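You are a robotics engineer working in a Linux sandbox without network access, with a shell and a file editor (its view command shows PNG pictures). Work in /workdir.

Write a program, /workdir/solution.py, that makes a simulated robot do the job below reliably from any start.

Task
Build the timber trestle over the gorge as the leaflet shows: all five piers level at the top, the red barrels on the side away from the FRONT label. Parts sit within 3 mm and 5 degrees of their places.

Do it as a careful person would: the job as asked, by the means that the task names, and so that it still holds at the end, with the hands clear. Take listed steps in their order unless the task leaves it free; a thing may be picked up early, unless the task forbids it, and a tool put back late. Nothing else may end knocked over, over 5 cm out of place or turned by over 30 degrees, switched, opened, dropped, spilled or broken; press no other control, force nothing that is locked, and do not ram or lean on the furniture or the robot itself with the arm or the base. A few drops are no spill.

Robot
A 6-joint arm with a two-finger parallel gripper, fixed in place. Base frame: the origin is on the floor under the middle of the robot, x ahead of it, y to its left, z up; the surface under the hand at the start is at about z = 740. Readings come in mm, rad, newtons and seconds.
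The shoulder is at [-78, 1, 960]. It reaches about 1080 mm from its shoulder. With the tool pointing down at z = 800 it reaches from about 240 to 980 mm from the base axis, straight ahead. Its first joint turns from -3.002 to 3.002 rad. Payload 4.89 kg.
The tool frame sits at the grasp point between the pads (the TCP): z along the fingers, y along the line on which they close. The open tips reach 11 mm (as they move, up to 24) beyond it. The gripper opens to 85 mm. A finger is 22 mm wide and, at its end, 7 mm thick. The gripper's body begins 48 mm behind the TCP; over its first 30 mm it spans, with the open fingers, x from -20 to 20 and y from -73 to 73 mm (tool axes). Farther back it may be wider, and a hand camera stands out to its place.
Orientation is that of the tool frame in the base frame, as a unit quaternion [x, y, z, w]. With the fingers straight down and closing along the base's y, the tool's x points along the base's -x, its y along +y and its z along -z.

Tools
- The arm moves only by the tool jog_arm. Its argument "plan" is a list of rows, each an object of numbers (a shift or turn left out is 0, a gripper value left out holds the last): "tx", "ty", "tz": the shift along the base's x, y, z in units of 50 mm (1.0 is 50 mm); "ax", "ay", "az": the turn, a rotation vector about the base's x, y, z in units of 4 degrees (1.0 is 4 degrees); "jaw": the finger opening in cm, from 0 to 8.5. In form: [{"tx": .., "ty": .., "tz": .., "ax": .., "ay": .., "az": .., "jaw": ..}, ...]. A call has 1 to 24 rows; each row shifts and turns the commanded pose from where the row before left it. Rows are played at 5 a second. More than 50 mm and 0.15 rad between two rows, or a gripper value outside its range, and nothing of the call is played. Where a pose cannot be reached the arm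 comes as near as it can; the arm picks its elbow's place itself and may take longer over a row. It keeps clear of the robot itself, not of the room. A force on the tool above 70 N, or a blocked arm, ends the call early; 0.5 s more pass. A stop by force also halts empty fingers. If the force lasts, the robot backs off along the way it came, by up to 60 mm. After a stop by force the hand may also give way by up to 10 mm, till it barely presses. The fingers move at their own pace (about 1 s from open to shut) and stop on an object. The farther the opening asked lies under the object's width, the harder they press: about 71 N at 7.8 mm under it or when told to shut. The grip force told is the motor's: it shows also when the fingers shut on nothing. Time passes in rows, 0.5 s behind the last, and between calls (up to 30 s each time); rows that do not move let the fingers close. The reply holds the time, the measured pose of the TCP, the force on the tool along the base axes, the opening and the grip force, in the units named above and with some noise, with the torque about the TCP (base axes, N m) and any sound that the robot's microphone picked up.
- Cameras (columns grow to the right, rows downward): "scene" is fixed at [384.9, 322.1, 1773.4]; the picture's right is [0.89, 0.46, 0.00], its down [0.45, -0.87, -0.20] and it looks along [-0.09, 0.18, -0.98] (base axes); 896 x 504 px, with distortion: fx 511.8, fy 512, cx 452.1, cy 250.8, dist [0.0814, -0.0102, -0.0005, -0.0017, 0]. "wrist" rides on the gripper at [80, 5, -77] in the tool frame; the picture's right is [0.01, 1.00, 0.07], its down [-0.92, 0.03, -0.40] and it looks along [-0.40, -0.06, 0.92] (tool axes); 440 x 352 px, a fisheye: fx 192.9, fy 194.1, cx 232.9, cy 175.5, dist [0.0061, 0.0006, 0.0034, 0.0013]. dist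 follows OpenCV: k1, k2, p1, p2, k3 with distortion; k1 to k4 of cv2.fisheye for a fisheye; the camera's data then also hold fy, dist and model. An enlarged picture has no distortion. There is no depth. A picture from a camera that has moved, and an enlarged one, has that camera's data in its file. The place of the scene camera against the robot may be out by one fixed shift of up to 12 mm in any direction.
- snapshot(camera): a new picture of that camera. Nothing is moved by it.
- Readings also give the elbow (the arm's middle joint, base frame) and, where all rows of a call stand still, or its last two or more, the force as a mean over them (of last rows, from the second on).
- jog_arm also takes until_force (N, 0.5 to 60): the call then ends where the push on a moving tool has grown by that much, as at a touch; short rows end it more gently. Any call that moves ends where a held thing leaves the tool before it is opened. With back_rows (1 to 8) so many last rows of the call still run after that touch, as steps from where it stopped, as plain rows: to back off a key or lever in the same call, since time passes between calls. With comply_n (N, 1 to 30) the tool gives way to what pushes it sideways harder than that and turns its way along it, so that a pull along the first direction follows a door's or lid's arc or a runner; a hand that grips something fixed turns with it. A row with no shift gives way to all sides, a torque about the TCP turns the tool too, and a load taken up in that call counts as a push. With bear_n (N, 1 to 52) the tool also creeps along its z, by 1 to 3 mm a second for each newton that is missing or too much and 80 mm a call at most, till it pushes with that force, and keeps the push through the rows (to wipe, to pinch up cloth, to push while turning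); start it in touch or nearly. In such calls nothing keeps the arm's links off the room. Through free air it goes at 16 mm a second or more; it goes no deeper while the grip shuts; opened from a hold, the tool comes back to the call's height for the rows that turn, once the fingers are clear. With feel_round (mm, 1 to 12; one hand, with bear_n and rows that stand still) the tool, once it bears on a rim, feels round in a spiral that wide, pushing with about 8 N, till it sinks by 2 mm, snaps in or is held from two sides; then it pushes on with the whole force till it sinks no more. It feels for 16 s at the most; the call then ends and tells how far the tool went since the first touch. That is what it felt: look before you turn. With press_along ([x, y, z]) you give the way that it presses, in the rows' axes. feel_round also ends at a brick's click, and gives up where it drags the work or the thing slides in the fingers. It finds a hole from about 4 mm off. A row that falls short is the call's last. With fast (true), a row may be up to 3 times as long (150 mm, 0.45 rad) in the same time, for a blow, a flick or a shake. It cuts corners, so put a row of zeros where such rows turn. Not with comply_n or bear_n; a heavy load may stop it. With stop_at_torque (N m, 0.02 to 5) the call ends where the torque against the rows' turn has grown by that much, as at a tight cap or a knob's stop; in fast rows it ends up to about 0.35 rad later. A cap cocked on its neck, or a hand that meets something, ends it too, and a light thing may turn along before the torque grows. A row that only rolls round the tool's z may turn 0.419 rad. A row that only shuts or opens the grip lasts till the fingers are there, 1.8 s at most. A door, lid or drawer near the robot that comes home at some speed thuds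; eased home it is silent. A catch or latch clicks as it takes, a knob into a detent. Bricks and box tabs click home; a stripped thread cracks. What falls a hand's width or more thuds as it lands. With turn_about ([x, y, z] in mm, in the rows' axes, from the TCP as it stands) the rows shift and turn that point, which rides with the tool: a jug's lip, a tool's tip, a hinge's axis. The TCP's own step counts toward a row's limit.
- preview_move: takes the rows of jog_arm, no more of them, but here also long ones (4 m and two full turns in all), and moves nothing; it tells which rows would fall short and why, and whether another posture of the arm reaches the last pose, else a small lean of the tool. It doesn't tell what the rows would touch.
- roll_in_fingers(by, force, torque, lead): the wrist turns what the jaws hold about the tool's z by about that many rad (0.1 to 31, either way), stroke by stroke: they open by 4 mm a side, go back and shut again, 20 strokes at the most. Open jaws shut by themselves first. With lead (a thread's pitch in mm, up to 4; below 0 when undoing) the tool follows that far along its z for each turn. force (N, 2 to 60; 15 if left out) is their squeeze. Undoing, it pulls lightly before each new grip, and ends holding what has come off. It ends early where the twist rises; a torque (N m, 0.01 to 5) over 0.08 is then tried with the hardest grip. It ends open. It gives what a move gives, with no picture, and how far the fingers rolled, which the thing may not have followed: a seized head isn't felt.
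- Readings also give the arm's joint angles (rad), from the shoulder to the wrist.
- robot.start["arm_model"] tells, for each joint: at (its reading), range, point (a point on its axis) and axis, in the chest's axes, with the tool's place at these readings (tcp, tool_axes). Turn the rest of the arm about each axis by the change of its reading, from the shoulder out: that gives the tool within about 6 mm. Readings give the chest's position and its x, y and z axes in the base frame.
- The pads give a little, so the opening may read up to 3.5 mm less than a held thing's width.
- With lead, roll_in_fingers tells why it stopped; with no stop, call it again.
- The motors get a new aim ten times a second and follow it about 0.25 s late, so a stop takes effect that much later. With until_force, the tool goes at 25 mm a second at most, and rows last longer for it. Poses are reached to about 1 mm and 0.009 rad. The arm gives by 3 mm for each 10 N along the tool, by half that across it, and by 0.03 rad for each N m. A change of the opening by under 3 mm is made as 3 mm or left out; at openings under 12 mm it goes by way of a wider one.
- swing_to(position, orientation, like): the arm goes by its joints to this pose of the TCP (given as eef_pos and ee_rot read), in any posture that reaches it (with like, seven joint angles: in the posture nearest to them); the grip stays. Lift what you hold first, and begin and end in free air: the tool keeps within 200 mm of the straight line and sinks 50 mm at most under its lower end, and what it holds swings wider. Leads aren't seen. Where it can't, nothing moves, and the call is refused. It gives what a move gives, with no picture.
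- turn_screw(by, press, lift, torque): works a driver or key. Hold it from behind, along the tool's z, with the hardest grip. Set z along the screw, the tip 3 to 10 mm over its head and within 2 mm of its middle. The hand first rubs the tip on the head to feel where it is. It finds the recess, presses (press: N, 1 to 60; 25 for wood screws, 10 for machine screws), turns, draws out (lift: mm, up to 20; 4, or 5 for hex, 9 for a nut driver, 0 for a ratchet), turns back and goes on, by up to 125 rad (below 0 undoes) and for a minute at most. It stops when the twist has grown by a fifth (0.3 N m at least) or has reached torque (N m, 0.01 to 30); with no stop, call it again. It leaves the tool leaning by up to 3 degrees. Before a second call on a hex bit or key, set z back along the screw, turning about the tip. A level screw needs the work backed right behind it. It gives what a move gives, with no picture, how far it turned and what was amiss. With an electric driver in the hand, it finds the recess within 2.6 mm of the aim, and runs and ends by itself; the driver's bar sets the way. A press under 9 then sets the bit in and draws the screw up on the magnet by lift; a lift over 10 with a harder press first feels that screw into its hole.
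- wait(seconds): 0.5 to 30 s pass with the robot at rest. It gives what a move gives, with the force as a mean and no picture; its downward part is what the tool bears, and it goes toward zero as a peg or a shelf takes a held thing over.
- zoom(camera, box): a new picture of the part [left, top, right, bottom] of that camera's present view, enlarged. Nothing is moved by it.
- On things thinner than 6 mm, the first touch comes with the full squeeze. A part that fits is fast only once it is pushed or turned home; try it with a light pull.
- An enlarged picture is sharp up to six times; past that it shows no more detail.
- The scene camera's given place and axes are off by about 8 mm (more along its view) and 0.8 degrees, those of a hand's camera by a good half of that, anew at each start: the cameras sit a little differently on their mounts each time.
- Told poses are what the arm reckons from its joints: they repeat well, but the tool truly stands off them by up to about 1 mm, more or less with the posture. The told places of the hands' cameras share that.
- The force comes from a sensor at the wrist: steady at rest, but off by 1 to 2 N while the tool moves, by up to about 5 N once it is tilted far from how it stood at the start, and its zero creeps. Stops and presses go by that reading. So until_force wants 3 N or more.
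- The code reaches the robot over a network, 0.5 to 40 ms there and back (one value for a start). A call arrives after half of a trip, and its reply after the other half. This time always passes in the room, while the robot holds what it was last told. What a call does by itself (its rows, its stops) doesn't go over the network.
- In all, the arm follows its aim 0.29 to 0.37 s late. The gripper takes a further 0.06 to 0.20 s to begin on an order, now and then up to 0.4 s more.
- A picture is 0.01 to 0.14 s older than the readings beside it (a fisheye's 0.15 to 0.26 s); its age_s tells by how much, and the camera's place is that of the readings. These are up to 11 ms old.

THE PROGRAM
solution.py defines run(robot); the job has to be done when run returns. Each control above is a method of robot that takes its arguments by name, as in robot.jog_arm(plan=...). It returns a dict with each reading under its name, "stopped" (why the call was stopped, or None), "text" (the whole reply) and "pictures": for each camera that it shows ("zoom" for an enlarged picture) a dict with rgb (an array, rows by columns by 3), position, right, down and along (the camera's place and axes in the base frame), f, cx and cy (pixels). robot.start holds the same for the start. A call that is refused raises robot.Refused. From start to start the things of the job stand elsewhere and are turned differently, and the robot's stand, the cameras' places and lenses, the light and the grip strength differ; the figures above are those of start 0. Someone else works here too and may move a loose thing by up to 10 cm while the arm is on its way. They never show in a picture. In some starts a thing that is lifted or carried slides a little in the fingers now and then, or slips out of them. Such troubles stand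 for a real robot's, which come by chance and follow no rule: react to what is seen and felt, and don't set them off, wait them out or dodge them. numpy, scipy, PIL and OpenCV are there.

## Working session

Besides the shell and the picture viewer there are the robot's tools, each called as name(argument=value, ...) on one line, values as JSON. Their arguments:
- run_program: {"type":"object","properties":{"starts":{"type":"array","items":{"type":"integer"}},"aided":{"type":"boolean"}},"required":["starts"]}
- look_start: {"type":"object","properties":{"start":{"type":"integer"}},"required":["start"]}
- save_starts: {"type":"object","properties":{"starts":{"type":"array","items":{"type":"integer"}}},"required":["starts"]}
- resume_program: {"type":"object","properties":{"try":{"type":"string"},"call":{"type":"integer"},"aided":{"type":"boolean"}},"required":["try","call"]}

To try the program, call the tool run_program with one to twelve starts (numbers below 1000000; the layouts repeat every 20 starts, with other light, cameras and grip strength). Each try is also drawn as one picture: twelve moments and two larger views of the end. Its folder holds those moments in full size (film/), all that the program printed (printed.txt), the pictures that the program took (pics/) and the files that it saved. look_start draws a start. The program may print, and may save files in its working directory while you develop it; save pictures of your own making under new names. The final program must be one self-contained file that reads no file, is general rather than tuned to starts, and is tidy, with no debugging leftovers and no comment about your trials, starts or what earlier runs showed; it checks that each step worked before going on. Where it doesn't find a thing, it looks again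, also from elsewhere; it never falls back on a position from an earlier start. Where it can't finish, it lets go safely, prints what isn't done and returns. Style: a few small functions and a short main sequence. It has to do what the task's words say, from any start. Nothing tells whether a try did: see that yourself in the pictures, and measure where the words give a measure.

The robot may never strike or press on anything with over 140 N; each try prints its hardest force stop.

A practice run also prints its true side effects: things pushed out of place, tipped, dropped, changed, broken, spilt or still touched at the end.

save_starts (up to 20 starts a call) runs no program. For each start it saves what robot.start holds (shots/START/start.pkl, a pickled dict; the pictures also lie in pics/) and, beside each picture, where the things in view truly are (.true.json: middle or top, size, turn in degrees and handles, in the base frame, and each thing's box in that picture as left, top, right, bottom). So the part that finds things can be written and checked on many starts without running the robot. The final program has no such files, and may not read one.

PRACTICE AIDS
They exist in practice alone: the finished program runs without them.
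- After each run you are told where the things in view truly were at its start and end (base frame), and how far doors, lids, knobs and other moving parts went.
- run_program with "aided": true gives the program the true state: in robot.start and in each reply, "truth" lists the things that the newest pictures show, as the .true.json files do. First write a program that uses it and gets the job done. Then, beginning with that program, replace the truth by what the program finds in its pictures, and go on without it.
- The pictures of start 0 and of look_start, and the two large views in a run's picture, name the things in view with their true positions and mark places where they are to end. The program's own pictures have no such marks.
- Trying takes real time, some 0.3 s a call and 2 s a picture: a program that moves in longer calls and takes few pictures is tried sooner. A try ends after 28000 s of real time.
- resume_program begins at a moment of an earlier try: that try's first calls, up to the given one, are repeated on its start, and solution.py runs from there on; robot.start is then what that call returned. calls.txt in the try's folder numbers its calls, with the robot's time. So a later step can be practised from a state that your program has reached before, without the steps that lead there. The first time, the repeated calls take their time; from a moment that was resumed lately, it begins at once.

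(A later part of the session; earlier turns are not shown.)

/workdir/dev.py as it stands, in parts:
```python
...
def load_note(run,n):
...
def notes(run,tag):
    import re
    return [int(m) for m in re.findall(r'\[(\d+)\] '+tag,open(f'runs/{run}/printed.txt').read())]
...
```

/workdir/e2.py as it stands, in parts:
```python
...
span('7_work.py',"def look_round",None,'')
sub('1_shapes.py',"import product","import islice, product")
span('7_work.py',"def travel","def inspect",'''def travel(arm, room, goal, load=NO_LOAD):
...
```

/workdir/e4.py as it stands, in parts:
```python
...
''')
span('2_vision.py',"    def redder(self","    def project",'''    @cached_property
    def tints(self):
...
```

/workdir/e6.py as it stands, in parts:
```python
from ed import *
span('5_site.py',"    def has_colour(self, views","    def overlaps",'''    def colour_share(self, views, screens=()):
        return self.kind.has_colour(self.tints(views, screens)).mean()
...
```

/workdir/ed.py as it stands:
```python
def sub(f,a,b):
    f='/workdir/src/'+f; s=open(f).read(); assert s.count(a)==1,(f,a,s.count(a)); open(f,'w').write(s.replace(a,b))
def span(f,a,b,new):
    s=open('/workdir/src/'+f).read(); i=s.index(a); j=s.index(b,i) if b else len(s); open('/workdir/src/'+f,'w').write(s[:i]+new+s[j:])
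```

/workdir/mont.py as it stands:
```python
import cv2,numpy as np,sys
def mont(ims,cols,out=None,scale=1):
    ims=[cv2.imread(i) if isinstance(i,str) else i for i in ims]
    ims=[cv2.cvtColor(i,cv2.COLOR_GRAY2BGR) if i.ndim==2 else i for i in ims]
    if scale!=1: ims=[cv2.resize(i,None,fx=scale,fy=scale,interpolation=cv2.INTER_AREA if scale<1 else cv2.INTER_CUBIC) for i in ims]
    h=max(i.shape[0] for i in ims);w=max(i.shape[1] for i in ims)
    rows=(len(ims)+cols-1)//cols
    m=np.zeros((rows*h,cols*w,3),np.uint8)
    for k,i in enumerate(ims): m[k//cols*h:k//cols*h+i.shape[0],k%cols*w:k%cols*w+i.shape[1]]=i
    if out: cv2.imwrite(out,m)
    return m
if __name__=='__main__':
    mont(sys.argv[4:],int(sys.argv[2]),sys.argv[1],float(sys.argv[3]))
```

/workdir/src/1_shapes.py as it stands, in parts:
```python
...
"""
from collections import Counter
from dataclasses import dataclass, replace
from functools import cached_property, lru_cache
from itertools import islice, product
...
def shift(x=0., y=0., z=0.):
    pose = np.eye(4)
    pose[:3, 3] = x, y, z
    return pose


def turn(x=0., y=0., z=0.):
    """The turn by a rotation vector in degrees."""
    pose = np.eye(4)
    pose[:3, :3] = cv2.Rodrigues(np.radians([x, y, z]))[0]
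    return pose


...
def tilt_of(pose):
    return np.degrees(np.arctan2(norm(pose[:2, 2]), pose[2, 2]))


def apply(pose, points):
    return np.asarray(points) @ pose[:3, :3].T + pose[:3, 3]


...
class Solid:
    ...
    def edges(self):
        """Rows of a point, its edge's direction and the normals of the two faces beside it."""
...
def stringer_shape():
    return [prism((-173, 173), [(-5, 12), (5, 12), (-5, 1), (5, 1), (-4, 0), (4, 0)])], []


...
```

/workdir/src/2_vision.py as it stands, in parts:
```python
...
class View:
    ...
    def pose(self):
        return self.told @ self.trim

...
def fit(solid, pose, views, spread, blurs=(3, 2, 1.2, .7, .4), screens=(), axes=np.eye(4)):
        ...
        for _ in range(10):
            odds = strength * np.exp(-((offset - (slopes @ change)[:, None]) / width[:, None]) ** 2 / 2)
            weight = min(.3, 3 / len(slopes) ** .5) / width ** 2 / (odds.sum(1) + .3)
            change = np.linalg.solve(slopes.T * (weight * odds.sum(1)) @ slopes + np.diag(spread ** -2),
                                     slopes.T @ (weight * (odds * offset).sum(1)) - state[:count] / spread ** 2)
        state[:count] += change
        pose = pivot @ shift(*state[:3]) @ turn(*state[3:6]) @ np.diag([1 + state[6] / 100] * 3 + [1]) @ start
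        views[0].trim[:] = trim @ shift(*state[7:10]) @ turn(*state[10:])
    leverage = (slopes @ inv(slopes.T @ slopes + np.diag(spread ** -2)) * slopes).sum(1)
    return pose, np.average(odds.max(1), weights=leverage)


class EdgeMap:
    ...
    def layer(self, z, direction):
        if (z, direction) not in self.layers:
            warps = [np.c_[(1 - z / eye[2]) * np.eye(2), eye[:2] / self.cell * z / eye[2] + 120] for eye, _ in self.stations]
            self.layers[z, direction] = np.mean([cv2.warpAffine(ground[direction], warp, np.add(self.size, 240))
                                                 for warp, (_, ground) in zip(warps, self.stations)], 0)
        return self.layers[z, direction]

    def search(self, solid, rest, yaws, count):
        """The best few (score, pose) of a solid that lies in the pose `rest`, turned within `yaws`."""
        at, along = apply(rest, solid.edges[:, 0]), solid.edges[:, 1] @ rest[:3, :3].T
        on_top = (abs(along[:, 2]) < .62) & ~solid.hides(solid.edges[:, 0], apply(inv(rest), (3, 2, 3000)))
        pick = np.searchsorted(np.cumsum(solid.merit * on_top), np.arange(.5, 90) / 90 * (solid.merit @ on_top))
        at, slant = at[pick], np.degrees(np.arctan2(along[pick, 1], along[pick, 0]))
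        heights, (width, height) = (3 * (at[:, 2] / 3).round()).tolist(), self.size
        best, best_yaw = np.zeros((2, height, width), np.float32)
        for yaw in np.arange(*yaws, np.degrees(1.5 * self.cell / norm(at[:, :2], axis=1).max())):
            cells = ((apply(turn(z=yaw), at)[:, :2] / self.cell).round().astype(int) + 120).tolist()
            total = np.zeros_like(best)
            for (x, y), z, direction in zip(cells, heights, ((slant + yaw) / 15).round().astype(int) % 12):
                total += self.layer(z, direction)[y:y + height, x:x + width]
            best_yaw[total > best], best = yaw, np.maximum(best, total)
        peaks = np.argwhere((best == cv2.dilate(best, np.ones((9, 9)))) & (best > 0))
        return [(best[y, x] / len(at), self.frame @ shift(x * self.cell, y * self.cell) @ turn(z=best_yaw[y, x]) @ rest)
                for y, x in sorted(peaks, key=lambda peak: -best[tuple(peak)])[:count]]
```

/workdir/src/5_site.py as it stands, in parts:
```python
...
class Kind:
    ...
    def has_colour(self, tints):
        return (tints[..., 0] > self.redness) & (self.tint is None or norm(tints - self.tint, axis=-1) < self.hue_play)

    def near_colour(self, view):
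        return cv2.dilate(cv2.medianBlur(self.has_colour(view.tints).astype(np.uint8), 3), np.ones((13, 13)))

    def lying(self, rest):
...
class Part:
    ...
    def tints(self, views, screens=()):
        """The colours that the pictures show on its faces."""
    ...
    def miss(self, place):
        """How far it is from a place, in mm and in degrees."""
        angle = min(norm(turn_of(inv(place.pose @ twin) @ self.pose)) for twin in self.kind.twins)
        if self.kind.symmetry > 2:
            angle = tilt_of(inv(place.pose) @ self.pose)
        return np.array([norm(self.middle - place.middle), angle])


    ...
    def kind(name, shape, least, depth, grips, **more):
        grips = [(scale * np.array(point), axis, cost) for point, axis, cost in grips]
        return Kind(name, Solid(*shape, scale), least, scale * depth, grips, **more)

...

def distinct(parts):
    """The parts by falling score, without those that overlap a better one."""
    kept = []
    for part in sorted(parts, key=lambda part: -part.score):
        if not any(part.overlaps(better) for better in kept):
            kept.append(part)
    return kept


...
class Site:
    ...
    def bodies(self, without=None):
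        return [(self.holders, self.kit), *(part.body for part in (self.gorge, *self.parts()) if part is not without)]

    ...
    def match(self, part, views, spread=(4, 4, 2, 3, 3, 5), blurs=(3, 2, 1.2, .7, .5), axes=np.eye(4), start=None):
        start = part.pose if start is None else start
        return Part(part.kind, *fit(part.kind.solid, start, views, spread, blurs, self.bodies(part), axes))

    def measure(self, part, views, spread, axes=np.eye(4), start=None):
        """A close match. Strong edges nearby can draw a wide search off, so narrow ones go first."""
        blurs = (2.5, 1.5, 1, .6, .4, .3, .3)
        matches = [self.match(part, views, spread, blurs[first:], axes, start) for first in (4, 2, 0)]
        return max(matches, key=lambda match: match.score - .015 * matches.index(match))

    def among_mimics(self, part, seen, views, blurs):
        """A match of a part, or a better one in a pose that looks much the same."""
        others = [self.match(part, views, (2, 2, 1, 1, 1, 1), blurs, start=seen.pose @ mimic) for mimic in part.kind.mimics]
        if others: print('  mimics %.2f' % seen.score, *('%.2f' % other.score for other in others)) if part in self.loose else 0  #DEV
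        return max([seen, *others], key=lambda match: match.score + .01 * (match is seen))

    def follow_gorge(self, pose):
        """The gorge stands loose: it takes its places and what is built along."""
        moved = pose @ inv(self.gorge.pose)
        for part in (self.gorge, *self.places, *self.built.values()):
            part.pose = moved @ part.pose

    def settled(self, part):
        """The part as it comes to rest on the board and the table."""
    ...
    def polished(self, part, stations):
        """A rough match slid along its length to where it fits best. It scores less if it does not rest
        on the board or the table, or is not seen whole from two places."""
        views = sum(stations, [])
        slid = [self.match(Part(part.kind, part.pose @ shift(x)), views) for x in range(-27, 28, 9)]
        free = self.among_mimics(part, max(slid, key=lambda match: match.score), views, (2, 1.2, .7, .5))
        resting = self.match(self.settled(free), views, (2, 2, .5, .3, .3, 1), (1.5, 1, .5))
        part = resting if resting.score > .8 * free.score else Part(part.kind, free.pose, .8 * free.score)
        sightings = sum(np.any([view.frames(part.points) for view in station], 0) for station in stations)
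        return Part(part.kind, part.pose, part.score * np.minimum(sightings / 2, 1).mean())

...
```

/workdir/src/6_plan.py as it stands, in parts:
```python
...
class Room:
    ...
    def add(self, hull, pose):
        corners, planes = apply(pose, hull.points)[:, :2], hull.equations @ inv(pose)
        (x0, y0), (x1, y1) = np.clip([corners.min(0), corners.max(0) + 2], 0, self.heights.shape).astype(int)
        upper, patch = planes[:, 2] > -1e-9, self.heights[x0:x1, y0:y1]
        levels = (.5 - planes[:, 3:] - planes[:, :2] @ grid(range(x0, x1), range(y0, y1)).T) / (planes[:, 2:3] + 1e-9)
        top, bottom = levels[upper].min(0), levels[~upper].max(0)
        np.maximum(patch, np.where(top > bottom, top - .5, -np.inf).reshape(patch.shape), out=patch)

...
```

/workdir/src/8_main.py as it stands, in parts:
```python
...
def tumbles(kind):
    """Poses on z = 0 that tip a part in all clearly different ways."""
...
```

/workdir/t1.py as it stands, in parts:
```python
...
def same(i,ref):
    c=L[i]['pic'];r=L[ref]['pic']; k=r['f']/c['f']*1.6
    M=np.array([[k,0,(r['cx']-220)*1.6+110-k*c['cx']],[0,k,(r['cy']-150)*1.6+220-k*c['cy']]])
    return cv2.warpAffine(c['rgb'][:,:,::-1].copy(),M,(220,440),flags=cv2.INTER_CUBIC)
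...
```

```bash
cd /workdir && cat src/8_main.py; cat dev.py ed.py lg.sh sn.py crop.py t12.py t13.py; ls runs
```

```text
# ---------------------------------------------------------------- taking stock

def tumbles(kind):
    """Poses on z = 0 that tip a part in all clearly different ways."""
    corners, kept = kind.solid.corners - kind.solid.middle, []
    for rest in (*kind.rests, *(turn(*tip) for tip in sorted(grid(*[range(-180, 180, 6)] * 2), key=norm))):
        heights = np.array([apply(rest @ twin, corners)[:, 2] for twin in kind.twins])
        if not kept or abs(heights[:, None] - kept).max(2).min() > min(18, kind.solid.radius / 2):
            kept.append(heights[0])
            yield kind.lying(rest)


def tumbled_parts(site, kind, stations, spot):
    """Parts of this kind that might lie in any way on top of other things near a spot in the kit's frame."""
    def best(parts, slack, count):
        gaps = ((part, room.gaps(part.points, 1)) for part in sorted(parts, key=lambda part: -part.score))
        return islice((part for part, gap in gaps
                       if gap.min() < slack and np.median(gap) > -slack and part.colour_share(views) > .35), count)

    room, views, reach = Room(site), sum(stations, []), 140 + kind.solid.radius
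    edges = EdgeMap(stations, site.kit, spot[:2] - reach, np.minimum(spot[:2] + reach, (np.inf, 130)), 2.5,
                    lambda view: view.unexplained(site.bodies()) * kind.near_colour(view))
    found = [Part(kind, pose, score) for rest, level in product(tumbles(kind), range(0, 115, 16))
             for score, pose in edges.search(kind.solid, shift(z=level) @ rest, (0, 360), 3)]
    rough = [site.match(part, views, (5, 5, 8, 12, 12, 6), (4, 3, 2, 1.2)) for part in best(found, 14, 30)]
    LOG.append((found, rough))  #DEV
    return list(best([site.match(part, views) for part in best(rough, 8, 8)], 4, 3))


def look_closer(arm, site, spot):
    """Pictures from four stations around a spot in the kit's frame."""
    stations, area = [], spot * (1, 1, 0) + grid(range(-160, 161, 20), range(-160, 161, 20), (0, 60))
    for x, y, lean in ((-80, -10, 0), (-70, 130, -15), (80, 120, -15), (70, 0, 0)):
        arm.go(station(site.kit, spot[0] + x, min(spot[1] + y, 90), 260, 90, lean))
        stations.append(arm.look(apply(site.kit, area), span=.7, margin=.05))
    return stations


def refind_gorge(arm, site, views):
    seen = site.measure(site.gorge, views, (4, 4, .3, .01, .01, 1))
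    print('  gorge in survey %.2f' % seen.score, seen.miss(site.gorge).round(1))  #DEV
    if seen.score < .3:
        pose, _, score = measure_gorge(arm, site.gorge.pose)
        seen = Part(seen.kind, pose, score)
    if seen.score < .3:
        raise Trouble('the gorge was not found')
    site.follow_gorge(seen.pose)


def take_stock(arm, site):
    """Looks over the whole table for the gorge and all parts."""
    arm.go(within_reach(shift(z=max(site.kit[2, 3] + 250 - arm.aim[2, 3], 0)) @ arm.aim))
    stations = survey(arm, site.kit, site.surveys)
    site.surveys += 1
    note('survey', sum(stations, []), site, None, None, '', sizes=[len(s) for s in stations])  #DEV
    refind_gorge(arm, site, sum(stations, []))
    site.check_built(sum(stations, []))
    likely, close = site.recall(sum(stations, [])), []
    if site.missing() and site.left_at is not None:
        spot = apply(inv(site.kit), site.left_at)
        close = look_closer(arm, site, spot)
        note('close', sum(close, []), site, None, None, str(spot.round()), sizes=[len(s) for s in close], spot=spot)  #DEV
    for kind in sorted(site.missing(), key=lambda kind: -len(kind.solid.edges)):
        tumbled = tumbled_parts(site, kind, close, spot) if close else []
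        site.accept([part for part in likely if part.kind is kind] + site.lying_parts(kind, stations) + tumbled,
                    sum(stations + close, []))
    print('missing', [k.name for k in site.missing()], [(p.kind.name, apply(inv(site.kit), p.middle).round().tolist(), round(tilt_of(p.pose)), round(float(p.score), 2)) for p in site.loose if p not in likely])  #DEV


# ---------------------------------------------------------------- the job

TRIES_PER_PLACE = 9


def build(arm, site):
    """Fills the places in the leaflet's order, and takes stock anew after any trouble."""
    tries = Counter()
    take_stock(arm, site)
    while empty := [place for place in site.places if place not in site.built]:
        place = empty[0]
        tries[place] += 1
        if tries[place] > OPT.get('tries', 99): raise Trouble('gave up')  #DEV
        if tries[place] > TRIES_PER_PLACE:
            raise Trouble(f'the {place.kind.name} could not be placed')
        print(place.kind.name, 'call', arm.calls, 't %.0f' % (time.time() - T0))  #DEV
        try:
            fill(arm, site, place)
            if len(site.built) == len(site.places) and tries[place] < 4:
                take_stock(arm, site)
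        except Trouble as trouble:
            print(f'{place.kind.name}: {trouble}')
            TROUBLES.append('%s: %s @%d' % (place.kind.name, str(trouble)[:45], arm.calls))  #DEV
            withdraw(arm)
            take_stock(arm, site)


def run(robot):
    arm, site = Arm(robot), None
    dev_start(robot)  #DEV
    try:
        site = Site(*find_kit(arm))
        build(arm, site)
        print('The trestle is built.')
    except Trouble as trouble:
        undone = [place.kind.name for place in site.places if place not in site.built] if site else ['all parts']
        print(f'Stopped, as {trouble}. Not placed: {", ".join(undone)}.')
    arm.move(within_reach(shift(z=150) @ arm.aim))
    print(' ' * 2500, 'BUILT', len(site.built), TROUBLES, 't %.0f' % (time.time() - T0))  #DEV
import glob,pickle,json,time,sys
exec(''.join(open(f).read() for f in sorted(glob.glob('/workdir/src/[0-9]*.py'))))
from mont import mont
def scene_view(n):
    s=pickle.load(open(f'shots/{n}/start.pkl','rb')); p=dict(s['pictures']['scene'])
    K=np.array([[p['f'],0,p['cx']-.5],[0,p['fy'],p['cy']-.5],[0,0,1]])
    p['rgb']=cv2.undistort(p['rgb'],K,p['dist'])
    return View(p), json.load(open(f'shots/{n}/pics/000_scene.true.json'))['things'], s
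def true_kit(t):
    g=lambda k:np.array([x for x in t if x['name'].startswith(k+' ')][0]['centre'],float)
    a,b=g('tallest'),g('shortest'); s=norm((b-a)[:2])/550
    o=a+(b-a)*245/550
    return shift(o[0],o[1],a[2]-46.3*s)@turn(z=np.degrees(np.arctan2((b-a)[1],(b-a)[0]))),s
def unpack(ds,trim,opening=85):
    out=[]
    for d in ds:
        T=d['told']
        out.append(View(dict(rgb=d['rgb'],f=d['f'],cx=d['centre'][0]+.5,cy=d['centre'][1]+.5,right=T[:3,0],down=T[:3,1],along=T[:3,2],position=T[:3,3]),trim,[(hand_screen(d.get('opening',opening)),d['tool'])]))
    return out
def draw(view,items,k=1.5,gamma=.8,hand=False):
    im=cv2.resize(np.uint8(255*(view.rgb[:,:,::-1]/255)**gamma),None,fx=k,fy=k,interpolation=cv2.INTER_CUBIC)
    for i,(solid,pose) in enumerate(items):
        near=[apply(pose,solid.edges[view.outline(solid,pose,[x for j,x in enumerate(items) if j!=i]),0])]
        for p in (view.project(near[0])+.5)*k-.5: cv2.circle(im,tuple((p*16).round().astype(int)),12,[(0,0,255),(255,0,255),(0,255,255),(255,255,0)][i%4],-1,cv2.LINE_AA,4)
    if hand:
        m=cv2.resize(view.unhidden([]),None,fx=k,fy=k)
        cv2.drawContours(im,cv2.findContours(1-m,cv2.RETR_LIST,1)[0],-1,(0,255,0),1)
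    return im
def load(n):
    D=pickle.load(open(f'data/s{n}.pkl','rb'))
    trim=D['trim'].copy(); V=unpack(D['cal'],trim); S=unpack(D['views'],trim)
    P,s=fit(Solid(*gorge_shape(),step=4.),D['kit']@np.diag([D['scale']]*3+[1]),V+S,(5, 5, 5, .005, .005, 1, 1, 3, 3, 3, .4, .4, .4), (2,1.2, .7, .5))
    truth=[]
    for t in D['truth']:
        if 'centre' in t and not any(norm(np.subtract(t['centre'],u['centre']))<2 for u in truth): truth.append(t)
    return Site(shift(*P[:3,3])@turn(z=yaw_of(P)),norm(P[:3,0])),V,S,truth
def report(p,truth):
    nm=p.kind.name.split()
    c=[t for t in truth if all(w in t['name'].split() for w in nm)]
    t=min(c,key=lambda t:norm(p.middle-t['centre']))
    d=p.middle-t['centre']; tilt=np.degrees(np.arccos(np.clip(p.pose[2,2],-1,1)))
    per=360/len(p.kind.twins)
    dy=(np.degrees(np.arctan2(p.pose[1,0],p.pose[0,0]))-t['yaw']+per/2)%per-per/2
    return '%.2f d=%.0f yaw%+.0f tilt %.0f/%d'%(p.score,norm(d),dy,tilt,t['tilt'])

def stocked(n):
    kit,scale,ps=pickle.load(open(f'data/p{n}.pkl','rb')); site=Site(kit,scale)
    K={p.kind.name:p.kind for p in site.places}
    site.loose=[Part(K[nm],pose) for nm,pose in ps]
    site.loose=[site.settled(p) if p.kind.name=='stringer' else p for p in site.loose]
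    return site
SITES={}
def load_note(run,n):
    D=pickle.load(open(f'runs/{run}/n{n:03d}.pkl','rb')); st=D['state']
    if run not in SITES: SITES[run]=Site(st['kit'],st['scale'])
    site=SITES[run]; site.built={}; site.follow_gorge(st['gorge'])
    K={p.kind.name:p.kind for p in (*site.places,site.gorge)}
    site.loose=[Part(K[nm],p) for nm,p in st['loose']]
    site.built={site.places[i]:Part(site.places[i].kind,p) for i,p in st['built']}
    part=None
    if D['kind']:
        c=[p for p in (site.gorge,*site.parts()) if p.kind.name==D['kind']]
        part=min(c,key=lambda p:norm((p.pose-D['seen'])[:3,3])) if c else Part(K[D['kind']],D['seen'])
        if part is not site.gorge: part.pose=D['before']
    return unpack(D['views'],D['trim']),site,part,D
def notes(run,tag):
    import re
    return [int(m) for m in re.findall(r'\[(\d+)\] '+tag,open(f'runs/{run}/printed.txt').read())]
def stations_of(V,D):
    it=iter(V); return [[next(it) for _ in range(k)] for k in D['sizes']]

def stock(site,st):
    likely=site.recall(sum(st,[]))
    for kind in sorted(site.missing(), key=lambda kind: -len(kind.solid.edges)):
        site.accept([part for part in likely if part.kind is kind] + site.lying_parts(kind, st),sum(st,[]))
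def desc(site,p): return '%s %s t%.0f %.2f'%(p.kind.name,apply(inv(site.kit),p.middle).round().astype(int),tilt_of(p.pose),p.score)

def learn(run,upto):
    for n in notes(run,'inspect'):
        if n<upto:
            V,site,p,D=load_note(run,n); q=Part(p.kind,D['seen'])
            if p.kind.tint is None: p.kind.tint=np.median(q.tints(V,site.bodies(p)),0)
def sub(f,a,b):
    f='/workdir/src/'+f; s=open(f).read(); assert s.count(a)==1,(f,a,s.count(a)); open(f,'w').write(s.replace(a,b))
def span(f,a,b,new):
    s=open('/workdir/src/'+f).read(); i=s.index(a); j=s.index(b,i) if b else len(s); open('/workdir/src/'+f,'w').write(s[:i]+new+s[j:])
#!/bin/bash
# lg.sh run 'from-regex' nlines
awk "/$2/{f=1} f" runs/$1/printed.txt | grep -v '\] gorge' | head -${3:-20} | tr -s ' ' | cut -c1-${4:-130}
from dev import *
ims=[]
k=float(sys.argv[1]); run=None; al=False
for a in sys.argv[2:]:
    if a=='all': al=True; continue
    if '_' in a: run=a; continue
    V,site,part,D=load_note(run,int(a))
    for v in V:
        B=[(part.kind.solid,D['seen'])] if part else [p.body for p in site.parts()]
        if al and part: B+=[p.body for p in site.parts() if p is not part]
        im=draw(v,B,k); cv2.putText(im,a,(5,20),0,.7,(0,255,0),2); ims.append(im)
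mont(ims,min(len(ims),int(2000/440/k)),'v/a.png')
from dev import *
# crop.py R  run n x y z  [run n x y z ...]
R=float(sys.argv[1]); A=sys.argv[2:]; ims=[]
for i in range(0,len(A),5):
    V,site,part,D=load_note(A[i],int(A[i+1])); p=apply(site.kit,list(map(float,A[i+2:i+5]))); row=[]
    for st in stations_of(V,D):
        c=[v for v in st if v.frames(p)]
        if not c: continue
        v=min(c,key=lambda v:norm(v.project(p)-220)); k=160/(R*v.f/norm(p-v.eye))
        im=draw(v,[],k); u=(v.project(p)+.5)*k
        row.append(cv2.getRectSubPix(im,(320,320),tuple(map(float,u))))
    ims+=(row+[np.zeros((320,320,3),np.uint8)]*4)[:4]
mont(ims,4,'v/a.png')
from t11 import *
V,site,part,D=load_note(sys.argv[1],int(sys.argv[2])); part.pose=D['seen']; room=Room(site,part); place=[p for p in site.places if p not in site.built][0]
e,g=best_grasp(room,[part]); print(e, g and (g.width,g.pose[:3,3].round()))
for s in room.stops(part.kind): print(apply(inv(site.kit),s.middle).round(),round(tilt_of(s.pose)),'%.1f %.1f'%(easiest(room,s,place,True).effort,easiest(room,part,s).effort),end=' | ')
from dev import *
A=sys.argv[1:]
for run,n in zip(A[::2],A[1::2]):
    n=int(n); learn(run,n)
    V,site,_,D=load_note(run,n); st=stations_of(V,D); kind=[p for p in site.places if p not in site.built][0].kind
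    if 'spot' in D: spot=D['spot']
    else:
        p=[p for p in site.loose if p.kind is kind][0]; site.loose.remove(p); spot=apply(inv(site.kit),p.middle)
        st=sorted(st,key=lambda s:norm(apply(inv(site.kit),s[0].eye)-spot))[:3]
    t=time.time(); R=tumbled_parts(site,kind,st,spot); print(run,n,'%.0fs'%(time.time()-t),[desc(site,p)[-28:]+' c%d'%(100*p.colour_share(V,site.bodies())) for p in R])
    found,rough=LOG[-1]; print('  ',[desc(site,p)[-25:] for p in sorted(found,key=lambda p:-p.score)[:2]],' '.join('%d'%(100*p.score) for p in rough))
002_start2
003_start12
004_start0
005_start0
006_start0
007_start0
008_start0
009_start1
009_start10
009_start2
009_start3
009_start4
009_start5
009_start6
009_start7
009_start8
009_start9
010_start0
010_start11
010_start12
010_start13
010_start14
010_start15
010_start16
010_start17
010_start18
010_start19
011_start0
011_start11
012_start11
013_start0
013_start21
013_start24
013_start27
013_start32
013_start39
014_start0
014_start22
014_start23
014_start25
014_start26
014_start28
014_start32
014_start37
015_start0
015_start25
015_start28
015_start3
016_start22
016_start25
016_start28
016_start3
```

```bash
cd /workdir && for r in runs/01[1-6]_*; do echo -n "$(basename $r): "; grep BUILT $r/printed.txt | tr -s ' ' | cut -c1-330; echo; done | grep -v '^$'; cat t11.py
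```

```text
011_start0: 
011_start11: 
012_start11: 
013_start0:  BUILT 5 [('shortest pier', 'it does not go into its seat', 299), ('shortest pier', 'the hand cannot get at it', 331), ('shortest pier', 'the hand cannot get at it', 363), ('shortest pier', 'the hand cannot get at it', 395)] t 746
013_start21:  BUILT 13 [] t 556
013_start24:  BUILT 13 [] t 613
013_start27:  BUILT 13 [] t 576
013_start32:  BUILT 11 [('abutment', 'it was not found', 115), ('abutment', 'it was not found', 147), ('medium pier', 'it does not go into its seat', 276), ('stringer', 'it was not found', 444), ('barrel', 'it could not be measured', 623), ('barrel', 'it does not go into its seat', 713), ('barrel', 'it is not where it was', 778)] t 1144
013_start39:  BUILT 13 [] t 579
014_start0:  BUILT 7 [('stringer', 'the fingers met something', 286), ('stringer', 'the fingers met something', 328), ('stringer', 'the fingers met something', 370), ('stringer', 'the fingers met something', 412)] t 638
014_start22:  BUILT 0 [('tallest pier', 'stopped in row 8: the held thing left the tool; th', 67), ('tallest pier', 'the hand cannot get at it', 99), ('tallest pier', 'the hand cannot get at it', 131), ('tallest pier', 'the hand cannot get at it', 163)] t 432
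014_start23:  BUILT 7 [('abutment', 'stopped in row 9: the held thing left the tool; th', 96), ('abutment', 'it was not found', 155), ('abutment', 'it was not found', 187), ('abutment', 'it was not found', 219), ('stringer', 'the hand cannot get at it', 398), ('stringer', 'the fingers did not shut on it', 441), ('stringer', 'the hand cannot 
014_start25:  BUILT 8 [('stringer', 'the fingers did not shut on it', 301), ('stringer', 'the fingers did not shut on it', 344), ('stringer', 'the fingers did not shut on it', 388), ('stringer', 'the fingers did not shut on it', 431)] t 642
014_start26:  BUILT 13 [('stringer', 'stopped in row 4: the held thing left the tool; th', 307), ('barrel', 'it does not go into its seat', 533), ('barrel', 'the gorge is not where it was', 598)] t 984
014_start28:  BUILT 8 [] t 734
014_start32:  BUILT 13 [] t 727
014_start37:  BUILT 13 [] t 797
015_start0:  BUILT 13 ['shortest pier: practice drop @213'] t 769
015_start25:  BUILT 6 ['short pier: practice drop @240', 'short pier: it is not where it was @301', 'short pier: the hand cannot get at it @362', 'short pier: the hand cannot get at it @423', 'short pier: the hand cannot get at it @460'] t 896
015_start28:  BUILT 0 ['tallest pier: practice drop @70', 'tallest pier: the hand cannot get at it @129', 'tallest pier: the hand cannot get at it @188', 'tallest pier: the hand cannot get at it @247', 'tallest pier: the hand cannot get at it @306'] t 778
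015_start3:  BUILT 6 ['short pier: practice drop @243', 'short pier: it is not where it was @281', 'short pier: it is not where it was @338', 'short pier: it is not where it was @376', 'short pier: it is not where it was @414'] t 634
016_start22: 
016_start25:  BUILT 10 ['abutment: practice drop @128', 'short pier: practice drop @319', 'stringer: practice drop @476', 'stringer: it is not where it was @540', 'deck: practice drop @684', 'deck: the hand cannot get at it @747', 'deck: the hand cannot get at it @786', 'deck: the hand cannot get at it @825', 'deck: the hand cannot get at it
016_start28:  BUILT 0 ['tallest pier: practice drop @70', 'tallest pier: the hand cannot get at it @129', 'tallest pier: the hand cannot get at it @166', 'tallest pier: the hand cannot get at it @203', 'tallest pier: the hand cannot get at it @240'] t 474
016_start3:  BUILT 8 ['abutment: practice drop @99', 'medium pier: practice drop @227', 'stringer: practice drop @412', 'stringer: it is not where it was @508', 'stringer: the hand cannot get at it @569', 'stringer: the hand cannot get at it @610', 'stringer: it is not where it was @651', 'stringer: the hand cannot get at it @712'] t 1121
from dev import *
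def show(site,part,place):
    t=time.time(); room=Room(site,part); t1=time.time()-t; p=plan(room,part,place); K=inv(site.kit)
    if not p.grasp: print(part.kind.name,apply(K,part.middle).round(),'NONE %.1fs'%(time.time()-t)); return
    g=p.grasp; a,b=p.start.pose@g.pose,p.seat.pose@g.pose
    print(part.kind.name,apply(K,part.middle).round(),'eff %.1f cost %.1f w %.1f sq %d at'%(p.effort,g.cost,g.width,g.square),apply(g.pose,(0,0,tip_reach(g.width))).round(),'lean %.0f %.0f'%(tilt_of(a@DOWN),tilt_of(b@DOWN)),jaw_room(room,a,g.width),jaw_room(room,b,g.width),'place' if p.seat is place else (apply(K,p.seat.middle).round(),round(tilt_of(p.seat.pose))),'%.2f %.1fs'%(t1,time.time()-t))
    return p
if __name__=='__main__':
  for run,n in (('014_start0',41),('014_start22',5),('014_start23',45),('014_start25',notes('014_start25','inspect')[-1]),('014_start28',notes('014_start28','inspect')[14]),('014_start23',17)):
    V,site,part,D=load_note(run,n)
    if part: part.pose=D['seen']
    place=[p for p in site.places if p not in site.built][0]; print(run,n)
    for part in site.loose:
        if part.kind is place.kind:
            p=show(site,part,place)
            if p and p.seat is not place: old=part.pose; part.pose=p.seat.pose; show(site,part,place); part.pose=old
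```

```bash
cd /workdir && ls shots | tr '\n' ' '; cat t17.py; cat t16.py; ls runs/016_start22 | head -5; tail -5 runs/016_start22/printed.txt | cut -c1-200
```

```text
0 1 10 11 12 13 14 15 16 17 18 19 2 3 4 5 6 7 8 9 from dev import *
ims=[]
for run,n in (('016_start3',54),('016_start3',46)):
    V,site,p,D=load_note(run,n); p.pose=D['seen']
    ends=apply(p.pose,np.array([(160,0,6),(-160,0,6)])*site.scale)
    for v in V:
        for e in ends:
            if v.frames(e) and norm(e-v.eye)<250:
                k=240/(22*v.f/norm(e-v.eye)); im=draw(v,[],k); ims.append(cv2.getRectSubPix(im,(480,480),tuple(map(float,(v.project(e)+.5)*k))))
mont(ims,4,'v/a.png')
from dev import *
from collections import defaultdict
for run in sys.argv[1:]:
    R=defaultdict(list)
    for n in notes(run,'inspect'):
        V,site,p,D=load_note(run,n); p.pose=D['seen']; t=p.tints(V,site.bodies(p)); R[p.kind.name.split()[-1]].append(np.median(t,0))
    print(run[-2:],' '.join('%s %s'%(k[:3],' '.join('%d,%d'%tuple(100*x) for x in v[:4])) for k,v in R.items() if k in('abutment','barrel','pier')))
calls.txt
film
film.png
n001.pkl
n002.pkl
  !! at [ -17. -189.  111.] 0.0 37.8 None
stringer: practice drop
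  [72] survey 
  gorge in survey 0.65 [0.3 0.1]
  [73] close [ -96. -199.   90.]
```

```bash
cd /workdir && export OMP_NUM_THREADS=1 OPENBLAS_NUM_THREADS=1 && cat > t18.py <<'EOF'
from dev import *
from copy import copy
def sift(kind,views,size):
    out=[]
    for v in views:
        w=copy(v); w.tensor=v.tensor*cv2.dilate(cv2.medianBlur(kind.has_colour(v.tints).astype(np.uint8),3),np.ones((size,size)))[...,None]; out.append(w)
    return out
for run in sys.argv[1:]:
    for n in notes(run,'inspect'):
        V,site,p,D=load_note(run,n)
        if p.kind.name!='stringer': continue
        seen=Part(p.kind,D['seen']); p.kind.tint=np.median(seen.tints(V,site.bodies(p)),0)
        pl=min((q for q in site.places if q.kind is p.kind),key=lambda q:seen.miss(q)[0])
        s='%s %d '%(run[-6:],n)+('place %+.0f'%apply(inv(seen.pose),pl.middle)[0] if seen.miss(pl)[0]<15 else 'loose')
        for W in (V,sift(p.kind,V,7)):
            ms=[site.match(p,W,(2,2,1,1,1,1),(1.5,1,.6,.4,.3,.3),start=seen.pose@shift(x)) for x in (-10,-5,0,5,10)]
            b=max(m.score for m in ms)
            s+=' | %.2f '%b+' '.join('%+.0f:%d'%(apply(inv(seen.pose),m.middle)[0],round(100*(b-m.score))) for m in ms)
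        print(s)
EOF
python3 t18.py 016_start22 013_start21 013_start24 014_start37 016_start25
```

```text
tart22 55 loose | 0.83 -10:22 -3:22 +0:0 +0:0 +10:29 | 0.82 -10:24 -0:0 +0:0 +0:0 +10:28
tart22 58 place +5 | 0.78 -10:1 -4:0 +0:0 +4:1 +10:13 | 0.78 -10:1 -5:15 +0:0 +5:1 +10:13
tart22 60 place +9 | 0.68 -10:7 -5:19 +0:0 +5:7 +9:3 | 0.66 -10:5 -5:17 -0:13 +5:5 +9:0
tart22 61 place +9 | 0.68 -10:19 -5:20 +0:0 +5:8 +7:2 | 0.66 -10:18 -5:19 -0:15 +5:6 +9:0
tart22 66 place +8 | 0.71 -10:0 -5:4 +0:1 +5:7 +7:0 | 0.70 -10:0 -5:3 -0:15 +5:6 +7:1
tart22 68 place +0 | 0.79 -7:1 -5:4 -0:0 +0:0 +10:14 | 0.79 -10:17 -5:4 -0:0 +0:0 +10:15
tart22 69 place +1 | 0.69 -7:0 -5:8 -0:0 +0:0 +10:9 | 0.69 -10:17 -5:8 +0:0 +0:0 +10:9
tart22 71 loose | 0.86 -10:18 -4:24 -0:0 +5:24 +10:18 | 0.86 -10:18 -5:24 -0:0 +5:24 +10:18
tart21 39 loose | 0.93 -10:15 -5:0 -0:0 +5:0 +10:0 | 0.93 -10:15 -5:0 -0:0 +5:0 +10:0
tart21 42 place -0 | 0.84 -10:14 -5:0 +0:0 +5:0 +10:0 | 0.84 -10:14 -5:0 +0:0 +5:0 +10:0
tart21 44 loose | 0.81 -10:14 -5:14 +0:0 +5:2 +10:1 | 0.81 -10:13 -5:13 -0:0 +5:1 +10:1
tart21 45 loose | 0.82 -10:14 -5:14 +0:0 +5:1 +10:1 | 0.82 -10:14 -5:14 +0:0 +5:1 +10:1
tart21 48 place -0 | 0.83 -10:14 -5:14 +0:0 +5:1 +10:0 | 0.83 -10:14 -5:14 +0:0 +5:1 +10:0
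tart24 37 loose | 0.91 -10:16 -5:16 +0:0 +5:2 +10:2 | 0.86 -10:16 -5:16 +0:0 +5:3 +10:3
tart24 40 place +0 | 0.86 -10:0 -5:1 -0:0 +5:1 +10:0 | 0.86 -10:0 -5:1 -0:0 +5:1 +10:0
tart24 42 loose | 0.86 -10:12 -5:1 -0:0 +5:1 +10:0 | 0.86 -10:12 -5:1 -0:0 +5:1 +10:0
tart24 45 place -0 | 0.86 -10:0 -5:2 +0:0 +5:2 +10:0 | 0.86 -10:0 -5:2 +0:0 +5:2 +10:0
tart37 42 loose | 0.84 -10:13 -5:12 +0:0 +5:0 +10:0 | 0.84 -10:13 -5:12 +0:0 +5:0 +10:0
tart37 45 place -0 | 0.84 -10:0 -5:0 +0:0 +5:0 +10:0 | 0.84 -10:0 -5:0 +0:0 +5:0 +10:0
tart37 47 loose | 0.88 -10:0 -5:0 +0:0 +5:0 +10:0 | 0.86 -10:0 -5:0 +0:0 +5:0 +10:0
tart37 50 place -0 | 0.82 -10:0 -5:0 -0:0 +5:0 +10:0 | 0.82 -10:0 -5:0 -0:0 +5:0 +10:0
tart25 43 loose | 0.83 -10:7 -0:1 -0:0 +5:14 +10:14 | 0.83 -10:7 -5:19 +0:0 +5:14 +10:15
tart25 46 place +6 | 0.75 -10:0 -5:2 -0:0 +5:2 +6:2 | 0.75 -10:0 -5:2 +0:0 +5:2 +6:2
tart25 48 place +6 | 0.70 -10:5 -3:3 +0:0 +5:1 +6:3 | 0.71 -10:6 -5:15 -0:0 +5:1 +6:1
tart25 49 place +0 | 0.75 -10:4 -5:5 -0:0 +5:15 +10:15 | 0.75 -10:4 -5:5 -0:0 +5:16 +10:16
tart25 51 loose | 0.70 -10:9 -0:2 -0:0 +5:15 +10:15 | 0.70 -10:9 -5:19 -0:0 +5:15 +10:15
tart25 54 loose | 0.59 -10:6 -5:13 +0:0 +5:18 +11:12 | 0.52 -10:7 -5:12 -1:0 +5:6 +10:12
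tart25 57 loose | 0.69 -10:7 -5:17 -0:0 +5:14 +10:14 | 0.73 -10:6 -5:17 +0:0 +5:13 +10:13
tart25 60 place +1 | 0.70 -10:1 -5:0 -0:1 +2:2 +10:13 | 0.70 -10:1 -5:0 -0:1 +2:1 +10:13
```

```bash
cd /workdir && export OMP_NUM_THREADS=1 OPENBLAS_NUM_THREADS=1 && cp -r src src_016 && python3 - <<'EOF'
from ed import *
sub('2_vision.py','''    leverage = (slopes @ inv(slopes.T @ slopes + np.diag(spread ** -2)) * slopes).sum(1)
    return pose, np.average(odds.max(1), weights=leverage)
''','''    variance = inv(slopes.T @ slopes + np.diag(spread ** -2))
    leverage, unseen = (slopes @ variance * slopes).sum(1), np.trace(variance[:3, :3]) / spread[:3].max() ** 2
    return pose, leverage @ odds.max(1) / (leverage.sum() + unseen)
''')
sub('1_shapes.py','from collections import Counter\n','from collections import Counter\nfrom copy import copy\n')
sub('5_site.py','''    def near_colour(self, view):
        return cv2.dilate(cv2.medianBlur(self.has_colour(view.tints).astype(np.uint8), 3), np.ones((13, 13)))
''','''    def near_colour(self, view, size=13):
        return cv2.dilate(cv2.medianBlur(self.has_colour(view.tints).astype(np.uint8), 3), np.ones((size, size)))

    def sifted(self, view):
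        """The view with only those edges left that have its colour beside them."""
        view = copy(view)
        view.tensor = view.tensor * self.near_colour(view, 7)[..., None]
        return view
''')
EOF
python3 t18.py 016_start22 016_start25 016_start3 015_start0; (/usr/bin/time -v python3 t13.py 016_start22 73) 2>&1 | egrep 'start|Maximum res|\[' | cut -c1-300
```

```text
tart22 55 loose | 0.82 -10:22 -3:22 +0:0 +0:0 +10:29 | 0.81 -10:24 -0:0 +0:0 +0:0 +10:28
tart22 58 place +5 | 0.77 -10:15 -4:0 +0:13 +4:1 +10:12 | 0.77 -10:14 -5:14 +0:13 +5:0 +10:12
tart22 60 place +9 | 0.67 -10:13 -5:18 +0:0 +5:12 +9:3 | 0.65 -10:11 -5:17 -0:13 +5:10 +9:0
tart22 61 place +9 | 0.68 -10:19 -5:20 +0:0 +5:14 +7:2 | 0.66 -10:18 -5:19 -0:15 +5:12 +9:0
tart22 66 place +8 | 0.70 -10:13 -5:14 +0:3 +5:15 +7:0 | 0.69 -10:12 -5:13 -0:15 +5:14 +7:0
tart22 68 place +0 | 0.79 -7:1 -5:17 -0:0 +0:0 +10:14 | 0.79 -10:17 -5:17 -0:0 +0:0 +10:15
tart22 69 place +1 | 0.69 -7:0 -5:13 -0:0 +0:0 +10:9 | 0.69 -10:17 -5:13 +0:0 +0:0 +10:9
tart22 71 loose | 0.86 -10:22 -4:24 -0:0 +5:24 +10:18 | 0.85 -10:22 -5:24 -0:0 +5:24 +10:18
tart25 43 loose | 0.82 -10:18 -0:1 -0:0 +5:14 +10:14 | 0.83 -10:19 -5:18 +0:0 +5:14 +10:15
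tart25 46 place +6 | 0.73 -10:11 -5:13 -0:11 +5:13 +6:0 | 0.73 -10:11 -5:13 +0:11 +5:13 +6:0
tart25 48 place +6 | 0.67 -10:12 -3:0 +0:9 +5:10 +6:0 | 0.69 -10:15 -5:14 -0:11 +5:12 +6:0
tart25 49 place +0 | 0.74 -10:15 -5:17 -0:0 +5:15 +10:15 | 0.75 -10:15 -5:17 -0:0 +5:15 +10:15
tart25 51 loose | 0.70 -10:19 -0:2 -0:0 +5:15 +10:15 | 0.70 -10:19 -5:19 -0:0 +5:15 +10:15
tart25 54 loose | 0.59 -10:8 -5:13 +0:0 +5:18 +11:11 | 0.51 -10:9 -5:12 -1:0 +5:6 +10:12
tart25 57 loose | 0.68 -10:18 -5:17 -0:0 +5:14 +10:14 | 0.73 -10:18 -5:17 +0:0 +5:13 +10:13
tart25 60 place +1 | 0.68 -10:12 -5:10 -0:12 +2:0 +10:11 | 0.68 -10:12 -5:11 -0:12 +2:0 +10:11
start3 43 loose | 0.85 -10:18 -4:16 -0:0 +5:18 +10:21 | 0.85 -10:18 -5:17 -0:0 +4:18 +10:21
start3 46 loose | 0.86 -10:21 -2:13 -0:0 +5:14 +10:14 | 0.86 -10:21 -5:19 -0:0 +5:14 +10:14
start3 49 place -0 | 0.75 -10:17 -5:16 +0:0 +5:15 +10:15 | 0.75 -10:17 -5:17 -0:0 +5:15 +10:15
start3 51 loose | 0.04 -10:0 -5:0 +0:0 +5:0 +10:0 | 0.04 -10:0 -5:0 -0:0 +5:0 +10:0
start3 54 loose | 0.63 -10:16 -2:5 +0:0 +2:1 +10:19 | 0.64 -10:16 -2:6 +0:0 +2:1 +10:19
start3 56 loose | 0.67 -10:17 -1:3 +0:0 +5:21 +10:21 | 0.67 -10:17 -2:3 -0:0 +2:2 +10:21
start3 58 loose | 0.54 -10:13 -2:1 +0:0 +2:3 +10:15 | 0.54 -10:13 -2:1 +0:0 +2:3 +10:15
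start3 61 loose | 0.66 -10:19 -2:6 +0:0 +2:2 +10:20 | 0.66 -10:19 -2:6 +0:0 +2:2 +10:20
start0 40 loose | 0.87 -10:20 -4:21 -0:0 +5:22 +10:16 | 0.87 -10:20 -5:22 -0:0 +5:22 +10:16
start0 43 place -0 | 0.82 -10:21 -5:20 +0:0 +5:15 +10:15 | 0.82 -10:21 -5:20 -0:0 +5:15 +10:15
start0 45 loose | 0.84 -10:20 -2:12 +0:0 +5:23 +10:25 | 0.84 -10:21 -5:19 +0:0 +5:23 +10:25
start0 48 place -1 | 0.77 -10:15 -5:13 +0:0 +5:8 +10:9 | 0.76 -10:15 -5:12 +0:0 +5:8 +10:8
```

```bash
cd /workdir && export OMP_NUM_THREADS=1 OPENBLAS_NUM_THREADS=1 && python3 - <<'EOF'
from ed import *
span('5_site.py','    def among_mimics','    def follow_gorge','''    def among_mimics(self, part, seen, views, blurs):
        """A match of a part, or a better one in a pose that looks much the same."""
        if not part.kind.mimics:
            return seen
        sifted, spread = [part.kind.sifted(view) for view in views], (2, 2, 1, 1, 1, 1)
        same, *others = (self.match(part, sifted, spread, blurs, start=seen.pose @ mimic) for mimic in (shift(), *part.kind.mimics))
        if others: print('  mimics %.2f' % same.score, *('%.2f' % other.score for other in others)) if part in self.loose else 0  #DEV
        other = best_of(others)
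        return self.match(part, views, spread, blurs, start=other.pose) if other.score > same.score + .01 else seen

''')
sub('5_site.py','''def distinct(parts):''','''def best_of(parts):
    return max(parts, key=lambda part: part.score)


def by_score(parts):
    return sorted(parts, key=lambda part: -part.score)


def distinct(parts):''')
import re
for f in ('5_site.py','8_main.py'):
    s=open('src/'+f).read()
    s=re.sub(r'in sorted\((\w+), key=lambda part: -part.score\)',r'in by_score(\1)',s)
    s=s.replace('max(slid, key=lambda match: match.score)','best_of(slid)')
    open('src/'+f,'w').write(s)
EOF
echo "import resource; print('MB',resource.getrusage(resource.RUSAGE_SELF).ru_maxrss//1024)" >> t13.py; (ulimit -v 2800000; python3 t13.py 016_start22 73) 2>&1 | tail -4| cut -c1-300
```

```text
016_start22 73 63s ['r [ -92 -209    4] t100 0.59 c94', 'er [ -92 -209    4] t99 0.59 c94', 'er [ -90 -209   -2] t10 0.48 c94']
   [' [ -90 -210    6] t0 0.52', '[ -95 -212   16] t96 0.39'] 64 76 64 54 39 54 48 36 41 40 39 43 34 33 44 45 26 26 32 39 36 32 43 26 30 38 27 24
MB 1635
```

```bash
cd /workdir && export OMP_NUM_THREADS=1 OPENBLAS_NUM_THREADS=1 && python3 - <<'EOF'
from ed import *
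sub('2_vision.py','''            self.layers[z, direction] = np.mean([cv2.warpAffine(ground[direction], warp, np.add(self.size, 240))
                                                 for warp, (_, ground) in zip(warps, self.stations)], 0)
''','''            layers = [cv2.warpAffine(ground[direction], warp, np.add(self.size, 240)) for warp, (_, ground) in zip(warps, self.stations)]
            self.layers[z, direction] = np.int16(300 * np.mean(layers, 0) + .5)
''')
sub('2_vision.py','''        best, best_yaw = np.zeros((2, height, width), np.float32)
''','''        best, best_yaw = np.zeros((height, width), np.int16), np.zeros((height, width), np.float32)
''')
sub('2_vision.py','best[y, x] / len(at)','best[y, x] / 300 / len(at)')
sub('8_main.py','''    found = [Part(kind, pose, score) for rest, level in product(tumbles(kind), range(0, 115, 16))
             for score, pose in edges.search(kind.solid, shift(z=level) @ rest, (0, 360), 3)]
''','''    rests = [shift(z=level) @ rest for rest, level in product(tumbles(kind), range(0, 115, 16))]
    found = [Part(kind, pose, score) for rest in rests if apply(rest, kind.solid.corners)[:, 2].max() < 170
             for score, pose in edges.search(kind.solid, rest, (0, 360), 3)]
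''')
EOF
(ulimit -v 2800000; python3 t13.py 016_start22 73 016_start28 4 015_start0 $(python3 -c "
from dev import *; print(notes('015_start0','close')[0])")) 2>&1 | tail -8| cut -c1-300; python3 sn.py 1.1 all 016_start28 5
```

```text
016_start22 73 17s ['r [ -92 -209    4] t100 0.59 c94', 'er [ -92 -209    4] t99 0.59 c94', 'er [ -90 -209   -2] t10 0.48 c94']
   [' [ -90 -210    6] t0 0.52', '[ -95 -212   16] t96 0.39'] 64 76 64 54 39 54 48 36 41 40 39 43 34 33 44 45 26 32 39 36 35 43
016_start28 4 16s [' pier [-23 -97  16] t90 0.56 c87', ' pier [-23 -97  16] t90 0.56 c87', ' pier [-23 -97  16] t90 0.55 c87']
   ['er [-23 -97  20] t90 0.37', 'er [-23 -97  18] t99 0.33'] 65 65 65 65 65 65 30 29 64 58 24 64 29 23 23 18 29 25 24 28 29 30 65 25 18 65 23 27 23 65
015_start0 29 8s ['er [  30 -117   16] t91 0.47 c73', 'er [  30 -117   16] t91 0.43 c75', 'er [  30 -116   17] t91 0.41 c73']
   ['  44 -117   27] t160 0.31', '[  31 -114   20] t90 0.29'] 43 60 46 39 38 45 60 60 42 41 56 37 21 44 59 39 30 32 41 29 24 20 43 39 58 22 25 25 25 32
MB 512
```

View /workdir/v/a.png

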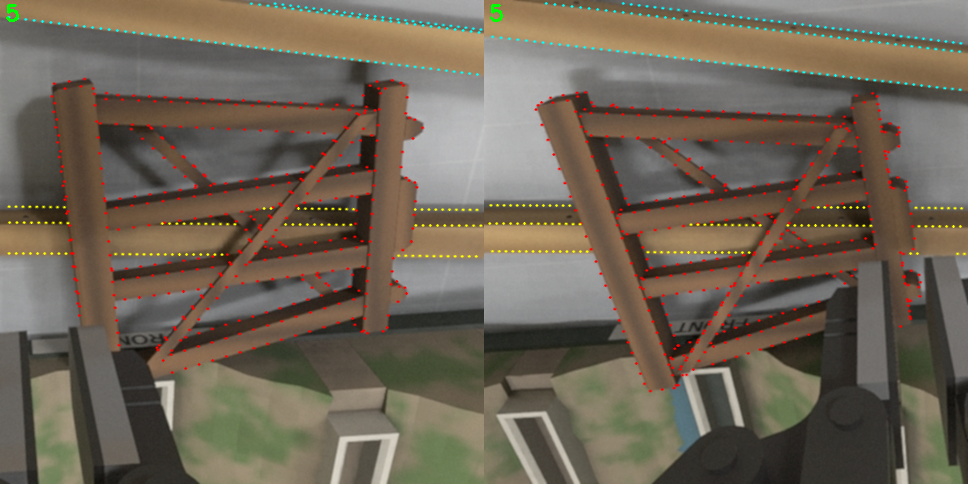

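```bash
cd /workdir && export OMP_NUM_THREADS=1 OPENBLAS_NUM_THREADS=1 && python3 - <<'EOF'
from ed import *
sub('1_shapes.py',"[(-5, 12), (5, 12), (-5, 1), (5, 1), (-4, 0), (4, 0)])], []","[(side * y, z) for side in (-1, 1) for y, z in ((5, 12), (5, 1), (4.55, .45), (4, 0))])], []")
EOF
cat > t19.py <<'EOF'
from dev import *
for run in sys.argv[1:]:
    for n in notes(run,'inspect'):
        V,site,p,D=load_note(run,n)
        if p.kind.name!='stringer': continue
        seen=Part(p.kind,D['seen']); m=p.kind.solid.middle
        pl=min((q for q in site.places if q.kind is p.kind),key=lambda q:seen.miss(q)[0])
        if seen.miss(pl)[0]<15: continue
        base=shift(*seen.middle)@turn(z=np.degrees(np.arctan2(seen.pose[1,0],seen.pose[0,0])))
        s='%s %d t%.0f '%(run[-6:],n,tilt_of(seen.pose))
        for r in (0,90,180,270):
            q=site.settled(Part(p.kind,base@turn(r)@shift(*-m)))
            a=site.measure(p,V,(2,2,1,.1,.1,2),start=q.pose); b=site.measure(p,V,(3,3,2,2,2,3),start=q.pose)
            s+=' | %d: %.2f %.2f dz%.1f'%(r,a.score,b.score,(a.middle-q.middle)[2])
        print(s)
EOF
python3 t19.py 016_start3 016_start25 016_start22 015_start0; python3 sn.py 1.1 016_start3 56
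```

```text
start3 43 t0  | 0: 0.84 0.86 dz-0.9 | 90: 0.57 0.70 dz-1.9 | 180: 0.86 0.88 dz0.2 | 270: 0.57 0.72 dz0.8
start3 46 t0  | 0: 0.86 0.86 dz-0.3 | 90: 0.56 0.56 dz-1.1 | 180: 0.86 0.87 dz0.8 | 270: 0.60 0.74 dz1.5
start3 51 t11  | 0: 0.03 0.04 dz0.2 | 90: 0.03 0.03 dz0.1 | 180: 0.03 0.03 dz-0.0 | 270: 0.05 0.05 dz0.2
start3 54 t90  | 0: 0.28 0.51 dz3.1 | 90: 0.64 0.66 dz0.1 | 180: 0.41 0.56 dz4.0 | 270: 0.75 0.75 dz-0.3
start3 56 t90  | 0: 0.29 0.55 dz3.5 | 90: 0.66 0.69 dz0.4 | 180: 0.44 0.58 dz4.6 | 270: 0.77 0.78 dz0.1
start3 58 t90  | 0: 0.40 0.51 dz2.5 | 90: 0.59 0.57 dz0.2 | 180: 0.41 0.51 dz3.4 | 270: 0.62 0.62 dz-0.2
start3 61 t90  | 0: 0.28 0.54 dz3.4 | 90: 0.64 0.67 dz0.3 | 180: 0.43 0.58 dz4.4 | 270: 0.77 0.77 dz-0.1
tart25 43 t0  | 0: 0.83 0.82 dz-1.3 | 90: 0.53 0.79 dz0.5 | 180: 0.84 0.84 dz-0.2 | 270: 0.66 0.74 dz0.3
tart25 51 t0  | 0: 0.71 0.70 dz-0.5 | 90: 0.51 0.53 dz1.2 | 180: 0.64 0.63 dz0.6 | 270: 0.48 0.50 dz1.1
tart25 54 t11  | 0: 0.63 0.61 dz-2.1 | 90: 0.57 0.57 dz-0.6 | 180: 0.74 0.72 dz-1.2 | 270: 0.59 0.62 dz-0.4
tart25 57 t0  | 0: 0.69 0.68 dz-2.6 | 90: 0.57 0.76 dz-3.9 | 180: 0.77 0.78 dz-1.9 | 270: 0.68 0.76 dz-4.2
tart22 55 t0  | 0: 0.81 0.83 dz-0.4 | 90: 0.61 0.59 dz1.3 | 180: 0.77 0.80 dz0.6 | 270: 0.53 0.59 dz-1.3
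tart22 71 t0  | 0: 0.84 0.86 dz-0.4 | 90: 0.57 0.65 dz1.3 | 180: 0.80 0.80 dz0.5 | 270: 0.51 0.64 dz1.5
start0 40 t0  | 0: 0.86 0.88 dz0.2 | 90: 0.48 0.68 dz-0.4 | 180: 0.83 0.84 dz1.1 | 270: 0.60 0.67 dz1.8
start0 45 t0  | 0: 0.84 0.85 dz0.6 | 90: 0.56 0.78 dz1.1 | 180: 0.77 0.75 dz1.6 | 270: 0.65 0.78 dz1.7
```

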